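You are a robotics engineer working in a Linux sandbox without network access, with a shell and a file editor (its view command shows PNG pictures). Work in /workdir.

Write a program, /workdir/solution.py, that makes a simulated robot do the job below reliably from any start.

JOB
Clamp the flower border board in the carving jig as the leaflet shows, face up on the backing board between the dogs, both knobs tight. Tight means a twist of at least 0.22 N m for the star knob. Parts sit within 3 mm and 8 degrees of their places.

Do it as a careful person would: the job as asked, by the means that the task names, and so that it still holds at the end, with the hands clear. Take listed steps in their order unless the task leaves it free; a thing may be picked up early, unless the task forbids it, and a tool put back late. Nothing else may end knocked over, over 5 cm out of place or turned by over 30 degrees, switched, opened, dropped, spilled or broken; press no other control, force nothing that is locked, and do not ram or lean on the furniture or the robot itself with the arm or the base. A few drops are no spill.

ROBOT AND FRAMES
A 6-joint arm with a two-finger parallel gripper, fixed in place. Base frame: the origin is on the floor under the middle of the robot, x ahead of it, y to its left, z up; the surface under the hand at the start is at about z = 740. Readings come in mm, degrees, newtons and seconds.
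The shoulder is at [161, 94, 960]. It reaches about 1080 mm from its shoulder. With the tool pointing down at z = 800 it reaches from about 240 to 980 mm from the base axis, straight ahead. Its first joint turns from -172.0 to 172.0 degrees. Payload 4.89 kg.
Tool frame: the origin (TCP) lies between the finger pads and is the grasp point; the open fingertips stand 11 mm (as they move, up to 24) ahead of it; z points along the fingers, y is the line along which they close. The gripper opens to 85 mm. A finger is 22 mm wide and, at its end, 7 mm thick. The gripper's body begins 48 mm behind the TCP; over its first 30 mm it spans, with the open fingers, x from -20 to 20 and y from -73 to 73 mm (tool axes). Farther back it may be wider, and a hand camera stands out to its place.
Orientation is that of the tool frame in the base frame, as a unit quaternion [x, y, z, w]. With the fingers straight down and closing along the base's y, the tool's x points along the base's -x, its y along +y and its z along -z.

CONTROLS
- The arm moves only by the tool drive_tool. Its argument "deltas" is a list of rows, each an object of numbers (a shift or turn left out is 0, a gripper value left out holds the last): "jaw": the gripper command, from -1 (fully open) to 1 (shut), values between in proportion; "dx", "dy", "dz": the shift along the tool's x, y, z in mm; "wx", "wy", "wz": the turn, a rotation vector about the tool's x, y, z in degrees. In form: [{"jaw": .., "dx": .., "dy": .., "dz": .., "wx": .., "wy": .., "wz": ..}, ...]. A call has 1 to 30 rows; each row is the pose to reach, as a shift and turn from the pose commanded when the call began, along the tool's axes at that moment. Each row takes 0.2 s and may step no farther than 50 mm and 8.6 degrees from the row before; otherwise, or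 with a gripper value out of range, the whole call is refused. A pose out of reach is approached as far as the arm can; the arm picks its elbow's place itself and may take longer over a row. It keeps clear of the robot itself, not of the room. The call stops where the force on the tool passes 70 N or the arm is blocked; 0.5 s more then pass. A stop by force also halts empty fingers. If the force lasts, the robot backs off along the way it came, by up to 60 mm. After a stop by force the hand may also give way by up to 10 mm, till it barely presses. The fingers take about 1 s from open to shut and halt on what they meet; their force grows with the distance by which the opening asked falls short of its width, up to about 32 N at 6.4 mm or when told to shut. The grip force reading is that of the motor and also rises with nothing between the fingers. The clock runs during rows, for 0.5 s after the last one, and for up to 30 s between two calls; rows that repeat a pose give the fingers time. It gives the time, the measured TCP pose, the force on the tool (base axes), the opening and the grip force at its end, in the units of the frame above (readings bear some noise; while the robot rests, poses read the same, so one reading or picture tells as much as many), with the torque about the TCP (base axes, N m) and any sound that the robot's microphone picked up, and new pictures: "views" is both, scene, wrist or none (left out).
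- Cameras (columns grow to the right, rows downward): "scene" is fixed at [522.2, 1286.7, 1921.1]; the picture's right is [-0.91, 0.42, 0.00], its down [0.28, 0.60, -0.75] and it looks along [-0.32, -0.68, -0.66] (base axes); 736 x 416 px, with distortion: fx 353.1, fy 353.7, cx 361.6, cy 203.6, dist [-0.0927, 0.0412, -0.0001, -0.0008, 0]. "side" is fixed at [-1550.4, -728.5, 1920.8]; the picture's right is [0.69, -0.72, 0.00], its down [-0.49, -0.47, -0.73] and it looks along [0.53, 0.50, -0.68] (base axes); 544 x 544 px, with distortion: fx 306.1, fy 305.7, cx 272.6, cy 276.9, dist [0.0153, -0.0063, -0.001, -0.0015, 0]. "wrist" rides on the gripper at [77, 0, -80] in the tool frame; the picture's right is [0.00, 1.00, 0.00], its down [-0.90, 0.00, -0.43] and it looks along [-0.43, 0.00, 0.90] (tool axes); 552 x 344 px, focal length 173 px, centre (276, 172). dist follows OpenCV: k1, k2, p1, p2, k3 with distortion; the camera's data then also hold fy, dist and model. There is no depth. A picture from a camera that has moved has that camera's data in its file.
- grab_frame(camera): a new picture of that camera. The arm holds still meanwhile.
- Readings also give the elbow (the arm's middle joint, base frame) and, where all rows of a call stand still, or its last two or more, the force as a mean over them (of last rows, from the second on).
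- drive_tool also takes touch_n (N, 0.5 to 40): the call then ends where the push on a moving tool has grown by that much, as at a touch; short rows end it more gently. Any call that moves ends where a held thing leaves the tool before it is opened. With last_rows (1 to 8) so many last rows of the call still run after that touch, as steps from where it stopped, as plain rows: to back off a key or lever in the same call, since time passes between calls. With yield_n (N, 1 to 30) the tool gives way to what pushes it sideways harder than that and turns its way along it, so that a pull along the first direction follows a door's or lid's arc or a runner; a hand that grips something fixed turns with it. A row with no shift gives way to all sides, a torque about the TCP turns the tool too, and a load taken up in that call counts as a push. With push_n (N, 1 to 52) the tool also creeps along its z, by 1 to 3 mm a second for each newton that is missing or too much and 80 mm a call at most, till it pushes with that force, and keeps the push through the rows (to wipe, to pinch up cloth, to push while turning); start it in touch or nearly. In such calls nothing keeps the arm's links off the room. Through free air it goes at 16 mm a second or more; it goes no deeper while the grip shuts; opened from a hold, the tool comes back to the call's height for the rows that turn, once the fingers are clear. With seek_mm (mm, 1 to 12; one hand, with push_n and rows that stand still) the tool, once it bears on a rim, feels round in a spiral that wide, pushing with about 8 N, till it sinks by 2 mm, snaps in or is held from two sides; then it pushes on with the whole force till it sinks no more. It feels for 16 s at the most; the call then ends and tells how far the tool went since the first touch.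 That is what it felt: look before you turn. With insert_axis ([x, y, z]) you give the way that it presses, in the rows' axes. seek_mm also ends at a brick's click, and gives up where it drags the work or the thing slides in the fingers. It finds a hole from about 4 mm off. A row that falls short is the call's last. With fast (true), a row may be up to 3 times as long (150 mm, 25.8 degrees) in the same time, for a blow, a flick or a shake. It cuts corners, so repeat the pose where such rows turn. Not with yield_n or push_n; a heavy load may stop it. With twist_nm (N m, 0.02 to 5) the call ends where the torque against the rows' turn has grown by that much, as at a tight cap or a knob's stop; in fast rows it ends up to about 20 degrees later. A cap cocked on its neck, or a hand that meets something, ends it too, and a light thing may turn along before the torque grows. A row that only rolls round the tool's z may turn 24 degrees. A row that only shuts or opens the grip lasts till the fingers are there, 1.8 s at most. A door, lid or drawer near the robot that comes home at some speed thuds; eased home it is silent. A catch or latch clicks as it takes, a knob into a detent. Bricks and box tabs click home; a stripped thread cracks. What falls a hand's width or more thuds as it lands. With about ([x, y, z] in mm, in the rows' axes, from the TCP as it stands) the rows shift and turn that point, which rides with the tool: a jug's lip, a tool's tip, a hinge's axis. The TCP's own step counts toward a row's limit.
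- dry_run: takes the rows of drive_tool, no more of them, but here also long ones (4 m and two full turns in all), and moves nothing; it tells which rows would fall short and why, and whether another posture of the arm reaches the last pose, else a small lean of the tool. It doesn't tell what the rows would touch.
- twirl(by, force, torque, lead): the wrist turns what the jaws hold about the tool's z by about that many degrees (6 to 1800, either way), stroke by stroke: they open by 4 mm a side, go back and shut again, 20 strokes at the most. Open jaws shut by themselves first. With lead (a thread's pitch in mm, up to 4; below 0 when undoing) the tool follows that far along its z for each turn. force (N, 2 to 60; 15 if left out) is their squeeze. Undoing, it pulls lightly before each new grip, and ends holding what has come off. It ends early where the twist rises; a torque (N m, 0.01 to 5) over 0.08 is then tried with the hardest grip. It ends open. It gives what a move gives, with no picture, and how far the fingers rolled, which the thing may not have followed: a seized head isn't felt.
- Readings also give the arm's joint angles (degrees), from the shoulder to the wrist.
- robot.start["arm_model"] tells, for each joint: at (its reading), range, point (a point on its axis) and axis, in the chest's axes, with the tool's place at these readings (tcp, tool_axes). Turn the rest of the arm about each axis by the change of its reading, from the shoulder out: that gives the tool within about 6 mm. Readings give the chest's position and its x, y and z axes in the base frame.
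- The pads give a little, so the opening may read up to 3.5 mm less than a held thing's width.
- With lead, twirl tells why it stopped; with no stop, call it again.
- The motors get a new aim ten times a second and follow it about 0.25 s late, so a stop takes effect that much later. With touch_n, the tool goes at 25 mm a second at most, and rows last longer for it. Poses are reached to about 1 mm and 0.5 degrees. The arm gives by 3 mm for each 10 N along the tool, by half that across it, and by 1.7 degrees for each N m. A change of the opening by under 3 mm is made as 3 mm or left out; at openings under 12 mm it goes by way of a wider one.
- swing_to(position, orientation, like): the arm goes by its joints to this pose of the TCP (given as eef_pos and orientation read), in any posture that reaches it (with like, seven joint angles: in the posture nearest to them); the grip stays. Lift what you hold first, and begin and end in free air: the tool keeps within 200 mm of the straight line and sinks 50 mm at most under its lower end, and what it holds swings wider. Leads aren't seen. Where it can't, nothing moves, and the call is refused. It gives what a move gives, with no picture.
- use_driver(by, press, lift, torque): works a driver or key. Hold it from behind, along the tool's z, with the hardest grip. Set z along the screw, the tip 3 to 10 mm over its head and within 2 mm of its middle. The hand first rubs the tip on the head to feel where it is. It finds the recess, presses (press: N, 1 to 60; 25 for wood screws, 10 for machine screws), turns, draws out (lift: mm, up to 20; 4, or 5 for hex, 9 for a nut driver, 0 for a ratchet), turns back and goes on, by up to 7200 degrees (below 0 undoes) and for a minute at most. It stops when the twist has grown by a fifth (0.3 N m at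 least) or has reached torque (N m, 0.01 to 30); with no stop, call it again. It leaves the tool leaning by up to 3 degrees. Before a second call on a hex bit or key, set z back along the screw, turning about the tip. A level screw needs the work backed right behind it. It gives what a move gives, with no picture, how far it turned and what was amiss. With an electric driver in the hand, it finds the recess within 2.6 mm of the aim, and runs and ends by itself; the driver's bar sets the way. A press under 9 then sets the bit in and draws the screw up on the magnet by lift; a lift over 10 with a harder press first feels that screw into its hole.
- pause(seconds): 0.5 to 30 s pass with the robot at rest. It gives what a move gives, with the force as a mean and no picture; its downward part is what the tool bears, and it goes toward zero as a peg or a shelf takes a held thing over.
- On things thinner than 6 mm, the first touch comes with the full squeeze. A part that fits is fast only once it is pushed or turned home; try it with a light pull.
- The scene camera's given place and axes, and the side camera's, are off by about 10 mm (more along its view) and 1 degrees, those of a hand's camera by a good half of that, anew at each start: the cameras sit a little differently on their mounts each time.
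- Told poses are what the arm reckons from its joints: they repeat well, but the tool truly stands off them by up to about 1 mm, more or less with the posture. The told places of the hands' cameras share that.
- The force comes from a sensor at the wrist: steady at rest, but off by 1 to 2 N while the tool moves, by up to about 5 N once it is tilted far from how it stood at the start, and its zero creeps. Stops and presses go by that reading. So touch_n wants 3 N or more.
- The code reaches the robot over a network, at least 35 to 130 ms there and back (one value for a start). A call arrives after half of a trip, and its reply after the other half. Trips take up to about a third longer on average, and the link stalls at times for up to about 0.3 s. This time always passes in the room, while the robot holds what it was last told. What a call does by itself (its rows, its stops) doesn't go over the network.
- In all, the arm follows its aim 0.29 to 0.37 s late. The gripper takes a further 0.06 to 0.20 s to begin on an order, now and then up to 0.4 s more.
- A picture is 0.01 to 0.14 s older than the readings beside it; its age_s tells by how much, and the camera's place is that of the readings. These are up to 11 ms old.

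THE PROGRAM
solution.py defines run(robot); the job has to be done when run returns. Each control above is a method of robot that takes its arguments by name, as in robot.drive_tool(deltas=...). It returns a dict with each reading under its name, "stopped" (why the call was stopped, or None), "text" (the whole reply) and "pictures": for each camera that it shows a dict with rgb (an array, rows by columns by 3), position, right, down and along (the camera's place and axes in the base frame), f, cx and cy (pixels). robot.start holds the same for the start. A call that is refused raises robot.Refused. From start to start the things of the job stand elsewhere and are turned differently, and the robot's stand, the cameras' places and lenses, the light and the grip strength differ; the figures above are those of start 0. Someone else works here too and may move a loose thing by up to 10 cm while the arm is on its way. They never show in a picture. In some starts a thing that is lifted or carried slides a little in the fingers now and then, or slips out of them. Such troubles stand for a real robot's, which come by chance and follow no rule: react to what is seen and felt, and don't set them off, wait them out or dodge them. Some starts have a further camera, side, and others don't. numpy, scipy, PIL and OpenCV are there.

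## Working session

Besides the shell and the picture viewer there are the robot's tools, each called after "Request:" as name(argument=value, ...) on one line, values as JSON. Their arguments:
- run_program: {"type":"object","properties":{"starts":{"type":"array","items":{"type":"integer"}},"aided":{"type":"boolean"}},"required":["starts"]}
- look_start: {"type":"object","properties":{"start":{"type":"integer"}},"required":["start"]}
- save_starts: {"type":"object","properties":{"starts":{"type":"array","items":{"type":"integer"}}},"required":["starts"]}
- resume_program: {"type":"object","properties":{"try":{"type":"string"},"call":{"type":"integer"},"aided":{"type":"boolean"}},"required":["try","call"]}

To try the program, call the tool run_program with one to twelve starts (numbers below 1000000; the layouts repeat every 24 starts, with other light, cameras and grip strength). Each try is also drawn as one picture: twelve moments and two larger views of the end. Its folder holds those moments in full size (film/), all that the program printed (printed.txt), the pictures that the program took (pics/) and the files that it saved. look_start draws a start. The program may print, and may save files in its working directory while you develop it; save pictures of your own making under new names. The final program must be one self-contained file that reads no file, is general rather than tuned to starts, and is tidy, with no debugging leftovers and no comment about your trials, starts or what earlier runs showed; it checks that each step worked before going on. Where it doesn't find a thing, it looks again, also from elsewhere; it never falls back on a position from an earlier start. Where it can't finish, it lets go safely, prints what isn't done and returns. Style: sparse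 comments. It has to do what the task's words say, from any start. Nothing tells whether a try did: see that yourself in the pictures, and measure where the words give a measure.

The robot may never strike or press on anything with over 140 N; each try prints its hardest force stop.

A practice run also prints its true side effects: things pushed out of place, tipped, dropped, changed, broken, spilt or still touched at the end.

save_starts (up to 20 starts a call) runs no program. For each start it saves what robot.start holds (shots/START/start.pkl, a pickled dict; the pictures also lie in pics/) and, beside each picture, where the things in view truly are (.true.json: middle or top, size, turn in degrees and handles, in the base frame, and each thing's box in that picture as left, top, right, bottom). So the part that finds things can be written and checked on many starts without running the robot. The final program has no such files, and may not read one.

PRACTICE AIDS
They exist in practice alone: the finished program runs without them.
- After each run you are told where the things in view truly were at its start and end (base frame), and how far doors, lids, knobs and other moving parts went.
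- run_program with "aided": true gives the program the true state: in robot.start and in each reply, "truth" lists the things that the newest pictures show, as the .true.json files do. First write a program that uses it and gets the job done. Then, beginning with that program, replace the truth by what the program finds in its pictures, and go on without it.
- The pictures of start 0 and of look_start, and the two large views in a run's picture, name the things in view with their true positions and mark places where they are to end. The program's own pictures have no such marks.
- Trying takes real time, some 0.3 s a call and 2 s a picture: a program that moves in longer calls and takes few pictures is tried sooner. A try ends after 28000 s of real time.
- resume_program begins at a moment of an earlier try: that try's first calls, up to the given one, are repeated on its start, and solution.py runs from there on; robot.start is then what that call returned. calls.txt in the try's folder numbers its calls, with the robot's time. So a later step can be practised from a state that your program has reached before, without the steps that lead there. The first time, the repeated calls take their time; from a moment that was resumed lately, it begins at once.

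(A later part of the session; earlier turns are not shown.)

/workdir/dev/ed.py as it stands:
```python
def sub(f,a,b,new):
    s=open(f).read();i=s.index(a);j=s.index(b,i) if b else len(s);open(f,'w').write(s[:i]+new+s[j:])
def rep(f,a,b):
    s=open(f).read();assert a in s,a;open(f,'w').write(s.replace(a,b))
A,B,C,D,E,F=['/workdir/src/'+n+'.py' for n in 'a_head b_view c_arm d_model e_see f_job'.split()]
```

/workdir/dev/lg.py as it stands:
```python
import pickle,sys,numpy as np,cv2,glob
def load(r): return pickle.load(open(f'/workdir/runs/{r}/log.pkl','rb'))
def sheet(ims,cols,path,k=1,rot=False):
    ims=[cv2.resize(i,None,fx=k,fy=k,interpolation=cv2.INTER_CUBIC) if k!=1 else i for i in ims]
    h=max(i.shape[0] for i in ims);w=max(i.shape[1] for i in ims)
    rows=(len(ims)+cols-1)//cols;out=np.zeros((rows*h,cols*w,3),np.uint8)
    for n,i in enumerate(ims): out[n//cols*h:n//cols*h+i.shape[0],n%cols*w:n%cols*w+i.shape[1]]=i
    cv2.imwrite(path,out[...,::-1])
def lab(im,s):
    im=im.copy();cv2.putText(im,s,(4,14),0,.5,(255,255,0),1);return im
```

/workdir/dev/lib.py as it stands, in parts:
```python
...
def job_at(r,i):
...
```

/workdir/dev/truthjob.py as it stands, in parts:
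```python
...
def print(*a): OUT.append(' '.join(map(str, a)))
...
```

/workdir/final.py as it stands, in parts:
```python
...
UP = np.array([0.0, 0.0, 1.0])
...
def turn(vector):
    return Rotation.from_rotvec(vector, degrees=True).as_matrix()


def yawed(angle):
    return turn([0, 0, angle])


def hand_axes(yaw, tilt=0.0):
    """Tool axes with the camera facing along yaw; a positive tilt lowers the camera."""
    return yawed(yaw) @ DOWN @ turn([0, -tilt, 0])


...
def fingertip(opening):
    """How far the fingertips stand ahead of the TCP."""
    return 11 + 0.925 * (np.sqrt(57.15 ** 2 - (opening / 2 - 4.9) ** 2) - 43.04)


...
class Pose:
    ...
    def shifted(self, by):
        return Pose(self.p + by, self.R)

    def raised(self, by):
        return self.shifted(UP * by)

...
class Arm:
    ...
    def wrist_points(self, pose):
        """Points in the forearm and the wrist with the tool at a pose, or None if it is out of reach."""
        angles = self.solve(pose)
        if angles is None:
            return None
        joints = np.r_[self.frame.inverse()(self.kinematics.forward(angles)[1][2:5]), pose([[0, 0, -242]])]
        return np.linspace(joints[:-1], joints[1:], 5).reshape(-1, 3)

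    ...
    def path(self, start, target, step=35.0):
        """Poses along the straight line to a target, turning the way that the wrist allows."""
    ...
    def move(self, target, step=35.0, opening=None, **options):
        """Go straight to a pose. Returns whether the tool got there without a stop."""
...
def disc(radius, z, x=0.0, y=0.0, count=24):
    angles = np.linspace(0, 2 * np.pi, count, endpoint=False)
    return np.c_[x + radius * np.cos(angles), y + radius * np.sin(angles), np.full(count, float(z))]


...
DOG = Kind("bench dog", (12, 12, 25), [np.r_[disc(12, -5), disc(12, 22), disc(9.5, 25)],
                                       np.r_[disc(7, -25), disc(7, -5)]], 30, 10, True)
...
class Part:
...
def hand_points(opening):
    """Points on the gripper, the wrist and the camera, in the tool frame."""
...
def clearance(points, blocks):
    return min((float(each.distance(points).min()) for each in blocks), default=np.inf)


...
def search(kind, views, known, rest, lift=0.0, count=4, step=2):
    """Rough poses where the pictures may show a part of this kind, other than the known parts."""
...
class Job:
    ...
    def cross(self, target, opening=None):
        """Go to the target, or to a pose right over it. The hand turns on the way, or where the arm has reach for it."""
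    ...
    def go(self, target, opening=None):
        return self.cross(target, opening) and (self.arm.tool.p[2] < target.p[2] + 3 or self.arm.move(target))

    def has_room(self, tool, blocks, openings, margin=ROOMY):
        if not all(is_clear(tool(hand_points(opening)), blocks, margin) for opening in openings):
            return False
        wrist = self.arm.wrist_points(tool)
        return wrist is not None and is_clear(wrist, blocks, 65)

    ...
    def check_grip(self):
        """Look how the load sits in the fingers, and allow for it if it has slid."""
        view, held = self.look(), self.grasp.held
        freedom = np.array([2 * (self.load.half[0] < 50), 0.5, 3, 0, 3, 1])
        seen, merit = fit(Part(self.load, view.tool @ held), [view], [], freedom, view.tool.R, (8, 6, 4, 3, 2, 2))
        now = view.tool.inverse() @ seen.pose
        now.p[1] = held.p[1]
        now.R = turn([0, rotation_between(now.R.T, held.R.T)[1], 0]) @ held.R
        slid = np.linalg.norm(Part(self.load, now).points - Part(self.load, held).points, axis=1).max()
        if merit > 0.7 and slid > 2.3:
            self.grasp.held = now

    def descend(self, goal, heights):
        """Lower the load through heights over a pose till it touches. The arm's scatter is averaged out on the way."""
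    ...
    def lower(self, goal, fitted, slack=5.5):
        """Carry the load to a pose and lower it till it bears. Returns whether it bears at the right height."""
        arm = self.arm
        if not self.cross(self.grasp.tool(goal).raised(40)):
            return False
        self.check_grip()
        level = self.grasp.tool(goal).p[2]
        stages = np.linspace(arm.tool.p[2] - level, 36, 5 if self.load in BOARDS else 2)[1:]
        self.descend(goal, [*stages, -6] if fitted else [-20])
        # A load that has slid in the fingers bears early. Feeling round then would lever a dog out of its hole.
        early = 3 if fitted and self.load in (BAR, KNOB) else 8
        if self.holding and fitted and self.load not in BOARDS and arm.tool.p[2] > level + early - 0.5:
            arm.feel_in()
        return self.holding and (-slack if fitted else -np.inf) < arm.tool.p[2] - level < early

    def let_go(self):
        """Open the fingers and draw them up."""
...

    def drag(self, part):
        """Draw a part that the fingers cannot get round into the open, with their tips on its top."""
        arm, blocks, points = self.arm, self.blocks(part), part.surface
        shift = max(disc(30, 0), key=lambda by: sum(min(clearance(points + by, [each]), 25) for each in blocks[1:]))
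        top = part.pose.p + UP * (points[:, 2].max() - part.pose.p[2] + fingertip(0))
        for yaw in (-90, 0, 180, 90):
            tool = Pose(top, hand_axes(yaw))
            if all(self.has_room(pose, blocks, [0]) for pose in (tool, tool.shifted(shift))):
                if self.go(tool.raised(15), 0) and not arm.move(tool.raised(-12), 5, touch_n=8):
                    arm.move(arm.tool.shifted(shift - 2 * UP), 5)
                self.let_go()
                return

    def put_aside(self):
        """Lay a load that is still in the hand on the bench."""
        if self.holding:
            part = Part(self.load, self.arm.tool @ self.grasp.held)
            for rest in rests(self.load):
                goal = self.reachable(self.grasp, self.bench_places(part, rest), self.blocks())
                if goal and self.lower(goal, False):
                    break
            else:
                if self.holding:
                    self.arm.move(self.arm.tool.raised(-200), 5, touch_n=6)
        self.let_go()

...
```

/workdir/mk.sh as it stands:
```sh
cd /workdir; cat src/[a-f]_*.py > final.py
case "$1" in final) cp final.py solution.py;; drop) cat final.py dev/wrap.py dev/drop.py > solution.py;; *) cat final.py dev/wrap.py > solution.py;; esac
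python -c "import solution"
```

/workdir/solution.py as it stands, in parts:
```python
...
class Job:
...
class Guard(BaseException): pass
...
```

```bash
cd /workdir && grep -c FORCED runs/041_start*/out.txt; python dev/ev.py 041_start15 | head -48; python dev/ev.py 041_start14 | tail -32 | cut -c1-130
```

```text
runs/041_start121/out.txt:2
runs/041_start122/out.txt:2
runs/041_start14/out.txt:3
runs/041_start15/out.txt:3
runs/041_start16/out.txt:6
runs/041_start17/out.txt:5
== 041_start15
FORCED DROP dog P[29.2,32.8,107] 3 10
31 t64 L11 lower False w0.0 atP[29.2,32.8,81.3] tilt-0
53 t109 L20 survey dog[57.3,9.7,12]y-165t90
   TRUE dog [57,9,12] tilt 90 off 0.9
53 t109 L20 choose (dog[57.3,9.7,12]y-165t90 G[-9.9,-0,26.5]w24/40 P[-65,41,5] True)
61 t126 L22 pick True w23.9 tilt-30 q0.90 q0.94
68 t135 L25 lower True w23.9 atP[-65.6,40.3,4.5] tilt60 q0.90
FORCED DROP dog P[125.7,53.7,70.7] 0 6
85 t160 L28 lower False w0.0 atP[125.7,53.3,44.9] tilt-0
107 t205 L37 survey dog[183,77.8,-14]y-120t90
   TRUE dog [182,78,-14] tilt 90 off 1.2
107 t205 L37 choose (dog[218.3,-36.9,5]y0t0 G[0,0,25.6]w24/40 P[65,41,5] True)
115 t219 L39 pick True w23.9 tilt0 q0.99 q0.95
122 t229 L42 lower True w23.9 atP[64.8,41.4,4.8] tilt-0 q0.89
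FORCED DROP dog P[-2.4,-51.8,71.5] 4 10
137 t249 L45 lower False w0.0 atP[-2.3,-51.9,45.7] tilt0
165 t309 L57 survey dog[31.4,-82.3,12]y165t90 dog[183.1,77.8,-14]y-120t90
   TRUE dog [182,78,-14] tilt 90 off 1.3
   TRUE dog [31,-82,12] tilt 90 off 0.8
165 t309 L57 choose (dog[31.4,-82.3,12]y165t90 G[-9.9,0,26.5]w24/40 P[-65,-41,5] True)
174 t326 L59 pick True w23.9 tilt-30 q0.90 q0.80
181 t335 L62 lower True w23.9 atP[-64.8,-41,3.9] tilt60 q0.90
220 t409 L76 survey dog[183,77.7,-14]y-120t90
   TRUE dog [182,78,-14] tilt 90 off 1.2
220 t409 L76 choose None  cpu9
220 t409 L76 drag (dog[183,77.7,-14]y-120t90) = None
240 t463 L85 survey dog[182.9,77.7,-14]y-120t90
   TRUE dog [182,78,-14] tilt 90 off 1.2
240 t463 L85 choose None  cpu5
240 t463 L85 drag (dog[182.9,77.7,-14]y-120t90) = None
260 t514 L94 survey dog[182.9,77.7,-14]y-120t90
   TRUE dog [182,78,-14] tilt 90 off 1.1
260 t514 L94 choose None  cpu9
260 t514 L94 drag (dog[182.9,77.7,-14]y-120t90) = None
280 t569 L103 survey dog[183,77.7,-14]y-120t90
   TRUE dog [182,78,-14] tilt 90 off 1.3
280 t569 L103 choose None  cpu5
280 t569 L103 drag (dog[183,77.7,-14]y-120t90) = None
301 t622 L112 survey dog[183,77.8,-14]y-120t90
   TRUE dog [182,78,-14] tilt 90 off 1.2
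301 t622 L112 choose None  cpu10
301 t622 L112 drag (dog[183,77.8,-14]y-120t90) = None
322 t680 L121 survey dog[183,77.8,-14]y-120t90
   TRUE dog [182,78,-14] tilt 90 off 1.2
322 t680 L121 choose None  cpu6
322 t680 L121 drag (dog[183,77.8,-14]y-120t90) = None
342 t733 L130 survey dog[182.9,77.6,-14]y-120t90
FORCED DROP knob P[-202.4,-96.9,128.5] 0 8
299 t477 L101 lower False w0.0 atP[-202.5,-96.7,110.1] tilt-0
329 t543 L113 survey
   TRUE knob [-524,-230,-15] tilt 180 off 470.3
329 t543 L113 choose None
349 t592 L122 survey
   TRUE knob [-524,-230,-15] tilt 180 off 470.3
349 t592 L122 choose None
369 t645 L131 survey
   TRUE knob [-524,-230,-15] tilt 180 off 470.3
369 t645 L131 choose None
397 t718 L143 survey
   TRUE knob [-524,-230,-15] tilt 180 off 470.3
397 t718 L143 choose None
425 t790 L155 survey
   TRUE knob [-524,-230,-15] tilt 180 off 470.3
425 t790 L155 choose None
454 t860 L167 survey
   TRUE knob [-524,-230,-15] tilt 180 off 470.3
454 t860 L167 choose None
489 t948 L182 survey
   TRUE knob [-524,-230,-15] tilt 180 off 470.3
489 t948 L182 choose None
511 t1002 L191 survey
   TRUE knob [-524,-230,-15] tilt 180 off 470.3
511 t1002 L191 choose None
531 t1054 L200 survey
   TRUE knob [-524,-230,-15] tilt 180 off 470.3
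531 t1054 L200 choose None
559 t1125 L212 survey
   TRUE knob [-524,-230,-15] tilt 180 off 470.3
```

```bash
cd /workdir && python - <<'E'
import glob,re
seen=set()
for f in sorted(glob.glob('runs/0*/out.txt')):
    L=open(f).read().split('\n')
    for i,l in enumerate(L):
        if 'left the tool' in l:
            prev=[x for x in L[:i] if ' pick ' in x or ' choose ' in x][-1]
            nxt=[x for x in L[i:] if ' pick ' in x or ' lower ' in x][0]
            m=re.search(r'([a-z]+ [a-z]+)\[([^\]]*)\]',prev.split('=')[1] if ' choose ' in prev else prev)
            at=re.search(r'atP\[[^\]]*\]',nxt)
            print(f.split('/')[1],l.split()[1],l.split()[3],prev.split()[0],prev.split()[1],m.group(1),m.group(2),'->',nxt.split()[3],at.group(0) if at else '')
E
ls -d runs/0*/ | wc -l
```

```text
100Traceback (most recent call last):
  File "<stdin>", line 7, in <module>
IndexError: list index out of range
```

```bash
cd /workdir && cat > /tmp/d1.py <<'E'
import sys;sys.path.insert(0,'/workdir/dev')
from lib import *
j,L=job_at('041_start15',76)
j.loose.append(Part(DOG,Pose(np.array([183,77.7,-14.]),yawed(-120)@turn([0,90,0])))) if not [p for p in j.loose if p.kind is DOG] else 0
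part=[p for p in j.loose if p.kind is DOG][0];print(part.pose.p,part.pose.R[:,2],[(p.kind.name,p.pose.p.round(0)) for p in j.loose])
blocks,points=j.blocks(part),part.surface
shift = max(disc(30, 0), key=lambda by: sum(min(clearance(points + by, [each]), 25) for each in blocks[1:]));print(shift)
top = part.pose.p + UP * (points[:, 2].max() - part.pose.p[2] + fingertip(0))
for yaw in (-90,0,180,90):
    tool=Pose(top,hand_axes(yaw))
    for pose in (tool,tool.shifted(shift)):
        print(yaw,np.round([clearance(pose(hand_points(0)),[b]) for b in blocks],0).min(),np.argmin([clearance(pose(hand_points(0)),[b]) for b in blocks]),j.arm.wrist_points(pose) is not None)
E
python /tmp/d1.py
```

```text
[182.99  77.7  -14.  ] [-0.42 -0.91  0.  ] [('flower board', array([-170.,  144.,  -16.])), ('backing board', array([100., 160., -18.])), ('clamp bar', array([ -77., -179.,  -18.])), ('clamp bar', array([-356., -175.,  -18.])), ('star knob', array([-240.,  -82.,  -15.])), ('star knob', array([-265.,    7.,  -15.])), ('bench dog', array([183.,  78., -14.]))]
[ 25.98 -15.     0.  ]
-90 10.0 2 True
-90 -2.0 2 True
0 6.0 2 True
0 -2.0 2 True
180 6.0 2 True
180 -2.0 2 True
90 10.0 2 True
90 -2.0 2 True
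```

```bash
cd /workdir && python - <<'E'
import sys;sys.path.insert(0,'dev')
from ed import *
sub(F,"    def drag(self","    def put_aside",'''    def drag(self, part):
        """Draw a part that the fingers cannot get round into the open, with their tips on its top."""
        arm, blocks, points = self.arm, self.blocks(part), part.surface
        top = part.pose.p + UP * (points[:, 2].max() - part.pose.p[2] + fingertip(0))

        def room(by):
            along = [clearance(points + by * share, blocks[1:]) for share in (0.3, 0.6, 1)]
            return min(along[-1], 20) + 3 * min(*along, 0) + clearance(part.pose.p + by, blocks[1:]) / 4

        shifts = sorted(np.r_[disc(25, 0), disc(45, 0)], key=room, reverse=True)
        for shift, yaw in itertools.product(shifts[:6], (-90, 0, 180, 90)):
            tool = Pose(top, hand_axes(yaw))
            if all(self.has_room(tool.shifted(shift * share), blocks, [0]) for share in (0, 0.5, 1)):
                if self.go(tool.raised(15), 0) and not arm.move(tool.raised(-12), 5, touch_n=8):
                    arm.move(arm.tool.shifted(shift), 5, touch_n=20)
                return self.let_go()

''')
E
python dev/res.py 041_start15 220; python - <<'E'
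import glob,re
for f in sorted(glob.glob('/workdir/runs/0*/out.txt')):
    L=open(f).read().split('\n')
    for i,l in enumerate(L):
        if 'left the tool' in l:
            try:
                prev=[x for x in L[:i] if ' pick ' in x or ' choose ' in x][-1]
                nxt=[x for x in L[i:] if ' pick ' in x or ' lower ' in x][0]
                m=re.search(r'([a-z]+ [a-z]+)\[([^\]]*)\]',prev.split('=')[1] if ' choose ' in prev else prev)
                at=re.search(r'atP\[[^\]]*\]',nxt)
                print(f.split('/')[3],l.split()[1],l.split()[3],prev.split()[0],prev.split()[1],m.group(1),m.group(2),'->',nxt.split()[3],at.group(0) if at else '')
            except Exception as e: print(f.split('/')[3],l[:60])
E
```

```text
3 placed
012_start19       > drive_tool 127.5 ['stopped in row 5: the held thing 
012_start19    LOST stopped in row 5: the held thing left the tool; the 
016_start19 30 61.7 28 t58 bench dog 216.6, 17.2, 5.0 -> lower atP[-65.3, 41.6, 93.7]
017_start13 90 168.0 83 t156 backing board 130.4, 163.5, -18.0 -> pick 
017_start13 120 222.9 119 t221 flower board -149.1, 167.6, -16.0 -> lower atP[-148.1, 168.7, 93.2]
017_start13 212 379.4 210 t376 star knob -58.2, -13.4, 47.0 -> lower atP[117.7, 0.0, 108.8]
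020_start12 93 150.3 86 t138 backing board 68.1, 170.6, -18.0 -> pick 
020_start18 197 351.4 196 t350 flower board -85.9, 120.7, -16.0 -> lower atP[-94.3, 123.3, 90.4]
037_start107 125 191.9 124 t190 backing board 140.2, 154.6, -18.0 -> lower atP[139.6, 154.8, 90.4]
040_start107 112 168.9 111 t167 backing board 140.3, 154.5, -18.0 -> lower atP[140.0, 155.2, 82.6]
040_start118 138 193.5 131 t181 flower board -123.4, 154.5, -16.0 -> pick 
```

Request:
resume_program(try="041_start15", call=220, aided=true)

```text
start 15: the program ran to its end; ended at 879 s after 268 calls; force stops 0; side effects: none; picture: runs/042_start15/film.png
truly, at the start (base frame, mm): pale backing board middle [646.0, -115.0, 748.0], turned -154.0 degrees; flower border board middle [474.0, -318.0, 750.0], turned -138.0 degrees; bench dog middle [800.0, -96.0, 771.0], turned 45.0 degrees; bench dog middle [838.0, -134.0, 771.0], turned 45.0 degrees; bench dog middle [876.0, -172.0, 771.0], turned 45.0 degrees; bench dog middle [914.0, -210.0, 771.0], turned 45.0 degrees; clamp bar middle [768.0, -481.0, 748.0], turned -62.0 degrees; clamp bar middle [568.0, -676.0, 748.0], turned -115.0 degrees; star knob middle [502.0, -482.0, 751.0], turned -27.0 degrees; star knob middle [583.0, -529.0, 751.0], turned 14.0 degrees
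truly, at the end (base frame, mm): pale backing board middle [696.0, -299.0, 774.0], turned -135.0 degrees; flower border board middle [696.0, -300.0, 792.0], turned -135.0 degrees; bench dog middle [771.0, -283.0, 771.0], turned -168.0 degrees; bench dog middle [620.0, -317.0, 771.0], turned 57.0 degrees; bench dog middle [713.0, -225.0, 771.0], turned 45.0 degrees; bench dog middle [679.0, -375.0, 771.0], turned -5.0 degrees; clamp bar middle [779.0, -216.0, 810.0], turned -135.0 degrees; clamp bar middle [613.0, -383.0, 810.0], turned -135.0 degrees; star knob middle [612.0, -383.0, 836.0], turned -15.0 degrees; star knob middle [779.0, -217.0, 836.0], turned 45.0 degrees; short petal middle [374.0, -721.0, 748.0], turned -143.0 degrees; long petal middle [420.0, -767.0, 748.0], turned 57.0 degrees; short petal middle [466.0, -813.0, 748.0], turned -124.0 degrees; carving jig leaflet middle [895.0, -588.0, 873.0], turned -139.0 degrees; long petal middle [314.0, -781.0, 748.0], turned -137.0 degrees
The flower border board is clamped and both knobs are tight.
```

```bash
cd /workdir && python dev/ev.py 042_start15 | head -12 | cut -c1-130; for r in 020_start14 020_start15 020_start16 020_start17; do echo $r; python dev/ev.py $r | awk '/FORCED/{n=NR} {a[NR]=$0} END{for(i=n;i<n+5;i++)print substr(a[i],1,120)}'; done
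```

```text
== 042_start15
44 t510 L18 survey dog[183.4,77.7,-14]y-120t90
   TRUE dog [183,78,-14] tilt 90 off 0.4
44 t510 L18 choose (dog[183.4,77.7,-14]y-120t90 G[-12.7,0,25.8]w50/54 P[-340,40,-14] False)  cpu6
51 t528 L20 pick False w31.6 tilt40 q0.73 q0.78
74 t578 L29 survey dog[184.7,83.8,-14]y-105t90
   TRUE dog [184,84,-14] tilt 90 off 1.0
74 t578 L29 choose (dog[184.7,83.8,-14]y-105t90 G[5,0,12.7]w50/58 P[-340,80,-14] False)  cpu3
81 t596 L31 pick True w50.0 tilt0 q0.80 q0.64
86 t605 L33 lower True w50.0 atP[-339.9,79.7,-14.1] tilt-0 q0.78
109 t655 L42 survey dog[-340.7,80,-14]y-90t90
   TRUE dog [-341,80,-14] tilt 90 off 0.8
020_start14
FORCED DROP knob P[-118.5,-0.2,128.6] 6 8
232 t371 L67 lower False w0.0 atP[-118.5,0.2,109.6] tilt0
254 t418 L76 survey knob[-121.5,-41,19.4]y-76t90
   TRUE bar [119,-0,44] tilt 180 off 0.8
   TRUE knob [-121,-40,17] tilt 90 off 2.4
020_start15
FORCED DROP flow P[-0.2,-0.3,103.3] 6 8
116 t191 L35 lower False w0.0 atP[-0.6,-0.3,89.7] tilt0
129 t214 L40 in_place None q0.07 q0.07
135 t227 L43 in_place None q0.00 q0.00
141 t239 L46 in_place None q0.00 q0.01
020_start16
FORCED DROP back P[1.1,-0.6,105.4] 5 8
173 t350 L53 lower False w0.0 atP[1,-0.7,91.1] tilt-0
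196 t398 L62 survey back[40.2,122,2]y5t90
   TRUE pale back [41,121,3] tilt 90 off 1.5
196 t398 L62 choose (back[40.2,122,2]y5t90 G[0,0,16]w16/32 P[-340,160,2] False)
020_start17
FORCED DROP flow P[-19.9,-1,103.4] 4 7
226 t415 L72 lower False w0.0 atP[0.3,-1,90.5] tilt0
233 t426 L74 survey
233 t426 L74 choose (flow[-46.7,125.1,-16]y2t0 G[0,0,24.5]w56/60 P[0,0,26] True)
238 t436 L76 pick False w60.0 tilt0 q1.00 q1.00
```

```bash
cd /workdir && python dev/res.py 041_start15 220 && cat >> solution.py <<'E'
_ch = Job.choose; CNT = []
def ch(s, *a):
    CNT.append(1)
    if len(CNT) > 3: raise Guard('enough')
    return None if len(CNT) == 1 else _ch(s, *a)
Job.choose = ch
E
```

```text
3 placed
```

Request:
resume_program(try="041_start15", call=220, aided=true)

```text
start 15: the program ran to its end; ended at 626 s after 92 calls; force stops 0; side effects: none; picture: runs/043_start15/film.png
truly, at the start (base frame, mm): pale backing board middle [646.0, -115.0, 748.0], turned -154.0 degrees; flower border board middle [474.0, -318.0, 750.0], turned -138.0 degrees; bench dog middle [800.0, -96.0, 771.0], turned 45.0 degrees; bench dog middle [838.0, -134.0, 771.0], turned 45.0 degrees; bench dog middle [876.0, -172.0, 771.0], turned 45.0 degrees; bench dog middle [914.0, -210.0, 771.0], turned 45.0 degrees; clamp bar middle [768.0, -481.0, 748.0], turned -62.0 degrees; clamp bar middle [568.0, -676.0, 748.0], turned -115.0 degrees; star knob middle [502.0, -482.0, 751.0], turned -27.0 degrees; star knob middle [583.0, -529.0, 751.0], turned 14.0 degrees
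truly, at the end (base frame, mm): pale backing board middle [654.0, -117.0, 748.0], turned -135.0 degrees; flower border board middle [474.0, -318.0, 750.0], turned -138.0 degrees; bench dog middle [773.0, -120.0, 752.0], turned -162.0 degrees; bench dog middle [620.0, -317.0, 771.0], turned 57.0 degrees; bench dog middle [713.0, -225.0, 771.0], turned 45.0 degrees; bench dog middle [679.0, -375.0, 771.0], turned -5.0 degrees; clamp bar middle [768.0, -481.0, 748.0], turned -62.0 degrees; clamp bar middle [568.0, -676.0, 748.0], turned -115.0 degrees; star knob middle [502.0, -482.0, 751.0], turned -27.0 degrees; star knob middle [583.0, -529.0, 751.0], turned 14.0 degrees
CRASH e 1407, in g
    try: r = f(s, *a, **k)
             ~^^^^^^^^^^^^
  File "solution.py", line 1298, in put_in
    choice = self.choose(step, margins)
  File "solution.py", line 1501, in ch
    if len(CNT) > 3: raise Guard('enough')
                     ^^^^^^^^^^^^^^^^^^^^^
<run_path>.Guard: enough
```

```bash
cd /workdir && python dev/ev.py 043_start15 | head -14 | cut -c1-130; grep -E ' (drag|survey) ' runs/043_start15/out.txt | sed 's/flower.*knob[^ ]* [^ ]* [^ ]*//' | cut -c1-150; python dev/res.py 020_start14 232
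```

```text
== 043_start15
44 t504 L18 survey dog[182.3,75.8,-14]y-120t90
   TRUE dog [182,76,-14] tilt 90 off 0.8
44 t504 L18 choose None  cpu9
48 t523 L18 drag (dog[182.3,75.8,-14]y-120t90) = None
68 t566 L27 survey dog[180.7,75,-14]y-120t90
   TRUE dog [180,75,-14] tilt 90 off 0.5
68 t566 L27 choose None  cpu6
72 t583 L27 drag (dog[180.7,75,-14]y-120t90) = None
92 t625 L36 survey dog[181.3,73,-14]y-120t90
   TRUE dog [181,73,-14] tilt 90 off 0.5
Traceback (most recent call last):
  File "solution.py",line 1448,in run
    try: _run(Rec(robot))
20 t451 L9 survey () = None ( bench dog[183.1, 77.6, -14.0]y-120t90) cpu8
24 t462 L9 drag (bench dog[183.1, 77.6, -14.0]y-120t90) = None  
44 t504 L18 survey () = None ( bench dog[182.3, 75.8, -14.0]y-120t90) cpu9
48 t523 L18 drag (bench dog[182.3, 75.8, -14.0]y-120t90) = None  
68 t566 L27 survey () = None ( bench dog[180.7, 75.0, -14.0]y-120t90) cpu10
72 t583 L27 drag (bench dog[180.7, 75.0, -14.0]y-120t90) = None  
92 t625 L36 survey () = None ( bench dog[181.3, 73.0, -14.0]y-120t90) cpu9
9 placed
```

Request:
resume_program(try="020_start14", call=232, aided=true)

```text
start 14: the program ran to its end; ended at 692 s after 148 calls; force stops 0; side effects: none; picture: runs/044_start14/film.png
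truly, at the start (base frame, mm): pale backing board middle [678.0, -66.0, 748.0], turned -134.0 degrees; flower border board middle [492.0, -282.0, 750.0], turned -111.0 degrees; bench dog middle [800.0, -96.0, 771.0], turned 45.0 degrees; bench dog middle [838.0, -134.0, 771.0], turned 45.0 degrees; bench dog middle [876.0, -172.0, 771.0], turned 45.0 degrees; bench dog middle [914.0, -210.0, 771.0], turned 45.0 degrees; clamp bar middle [680.0, -524.0, 748.0], turned 169.0 degrees; clamp bar middle [475.0, -526.0, 748.0], turned 91.0 degrees; star knob middle [541.0, -459.0, 751.0], turned 16.0 degrees; star knob middle [627.0, -609.0, 751.0], turned 62.0 degrees
truly, at the end (base frame, mm): pale backing board middle [696.0, -299.0, 774.0], turned -136.0 degrees; flower border board middle [696.0, -298.0, 792.0], turned -136.0 degrees; bench dog middle [713.0, -225.0, 771.0], turned 45.0 degrees; bench dog middle [620.0, -316.0, 772.0], turned 14.0 degrees; bench dog middle [679.0, -375.0, 771.0], turned 59.0 degrees; bench dog middle [771.0, -283.0, 771.0], turned 35.0 degrees; clamp bar middle [779.0, -217.0, 810.0], turned -135.0 degrees; clamp bar middle [612.0, -383.0, 810.0], turned -132.0 degrees; star knob middle [779.0, -217.0, 836.0], turned 45.0 degrees; star knob middle [612.0, -383.0, 836.0], turned -15.0 degrees; carving jig leaflet middle [916.0, -504.0, 873.0], turned -137.0 degrees
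The flower border board is clamped and both knobs are tight.
```

```bash
cd /workdir && (echo FORCED; cat runs/044_start14/out.txt) > /tmp/o && cp /tmp/o runs/044_start14/out.txt; python dev/ev.py 044_start14 | head -30 | cut -c1-130; python dev/res.py 020_start16 173
```

```text
== 044_start14
FORCED
20 t414 L9 survey knob[-121.2,-41.1,19.4]y-77t90
   TRUE bar [119,-0,44] tilt 180 off 0.8
   TRUE knob [-121,-40,17] tilt 90 off 2.4
20 t414 L9 choose (knob[-121.2,-41.1,19.4]y-77t90 G[8.1,0,26.7]w40/56 P[-118,0,70] True)
26 t428 L11 pick False w22.8 tilt28 q0.81 q0.77
56 t494 L23 survey
   TRUE bar [117,-0,44] tilt 180 off 0.6
   TRUE knob [-122,-31,17] tilt 69 off 41.4
56 t494 L23 choose None
83 t554 L35 survey knob[-121.2,-27.9,19.4]y-94t90
   TRUE bar [117,-0,44] tilt 180 off 0.6
   TRUE knob [-122,-31,17] tilt 69 off 4.0
83 t554 L35 choose None  cpu9
88 t577 L35 drag (knob[-121.2,-27.9,19.4]y-94t90) = None
117 t636 L47 survey knob[-121.9,-38.1,19.4]y-93t90
   TRUE bar [117,-0,44] tilt 180 off 0.6
   TRUE knob [-122,-38,17] tilt 90 off 2.4
117 t636 L47 choose (knob[-121.9,-38.1,19.4]y-93t90 G[5.1,0,21.7]w40/56 P[-118,0,70] True)
124 t652 L49 pick True w39.6 tilt28 q0.74 q0.78
132 t666 L52 lower True w39.6 atP[-117,1.8,70] tilt-63 q0.70
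4 placed
```

Request:
resume_program(try="020_start16", call=173, aided=true)

```text
start 16: the program ran to its end; ended at 642 s after 183 calls; force stops 0; side effects: none; picture: runs/045_start16/film.png
truly, at the start (base frame, mm): pale backing board middle [699.0, -36.0, 748.0], turned 48.0 degrees; flower border board middle [516.0, -258.0, 750.0], turned -137.0 degrees; bench dog middle [835.0, -60.0, 771.0], turned 45.0 degrees; bench dog middle [873.0, -98.0, 771.0], turned 45.0 degrees; bench dog middle [911.0, -137.0, 771.0], turned 45.0 degrees; bench dog middle [950.0, -175.0, 771.0], turned 45.0 degrees; clamp bar middle [520.0, -367.0, 748.0], turned -135.0 degrees; clamp bar middle [451.0, -472.0, 748.0], turned 104.0 degrees; star knob middle [552.0, -433.0, 751.0], turned 25.0 degrees; star knob middle [616.0, -504.0, 751.0], turned -174.0 degrees
truly, at the end (base frame, mm): pale backing board middle [732.0, -265.0, 774.0], turned 45.0 degrees; flower border board middle [731.0, -265.0, 792.0], turned -135.0 degrees; bench dog middle [748.0, -189.0, 771.0], turned 45.0 degrees; bench dog middle [656.0, -282.0, 771.0], turned 45.0 degrees; bench dog middle [806.0, -248.0, 771.0], turned 6.0 degrees; bench dog middle [714.0, -340.0, 771.0], turned 45.0 degrees; clamp bar middle [813.0, -181.0, 810.0], turned -135.0 degrees; clamp bar middle [648.0, -348.0, 810.0], turned 45.0 degrees; star knob middle [815.0, -181.0, 836.0], turned 45.0 degrees; star knob middle [648.0, -348.0, 836.0], turned 165.0 degrees; short petal middle [409.0, -685.0, 748.0], turned -143.0 degrees; long petal middle [455.0, -731.0, 748.0], turned 57.0 degrees; long petal middle [349.0, -745.0, 748.0], turned -137.0 degrees; carving jig leaflet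 middle [950.0, -499.0, 873.0], turned -149.0 degrees
The flower border board is clamped and both knobs are tight.
```

```bash
cd /workdir && (echo FORCED; cat runs/045_start16/out.txt) > /tmp/o && cp /tmp/o runs/045_start16/out.txt; python dev/ev.py 045_start16 | head -24 | cut -c1-130
```

```text
== 045_start16
FORCED
20 t400 L9 survey back[40,121.9,2]y5t90
   TRUE pale back [41,121,3] tilt 90 off 1.7
20 t400 L9 choose (back[40,121.9,2]y5t90 G[0,0,16]w16/32 P[140,160,2.1] False)
27 t418 L11 pick True w16.0 tilt-0 q1.00 q0.97
    line -0.89/-0.03 q0.89
32 t424 L13 lower True w16.0 atP[140.3,160.1,1.8] tilt-0
49 t454 L19 survey
49 t454 L19 choose (back[140.6,180.2,-18]y-0t0 G[0,0,14.5]w56/72 P[0,0,8] True)
56 t468 L21 pick True w56.0 tilt-0 q1.00 q1.00
    line 0.26/-0.09 -0.01/-0.09 -0.14/-0.11 -0.21/-0.09 0.20/-0.08 q0.85
69 t482 L27 lower True w56.0 atP[0.2,-0.4,8] tilt-0
```

```bash
cd /workdir && python - <<'E'
import sys;sys.path.insert(0,'dev')
from ed import *
rep(F,'''        """Look how the load sits in the fingers, and allow for it if it has slid."""''','''        """Look how the load sits in the fingers, and allow for it if it has slid. Returns whether it has."""''')
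rep(F,'''            self.grasp.held = now
''','''            self.grasp.held = now
        return self.grasp.held is now
''')
rep(F,'''        if not self.cross(self.grasp.tool(goal).raised(40)):
            return False
        self.check_grip()
''','''        if not self.cross(self.grasp.tool(goal).raised(40)):
            return False
        if self.check_grip() and not self.cross(self.grasp.tool(goal).raised(40)):
            return False
''')
E
sh mk.sh; awk 'length>120{print FILENAME": "FNR": "length}' src/*.py; python -m pyflakes final.py 2>&1 | head
```

```text
src/c_arm.py: 15: 121
src/c_arm.py: 115: 123
src/e_see.py: 42: 124
src/e_see.py: 151: 127
src/e_see.py: 177: 121
src/f_job.py: 65: 121
src/f_job.py: 473: 124
python3.13: No module named pyflakes
```

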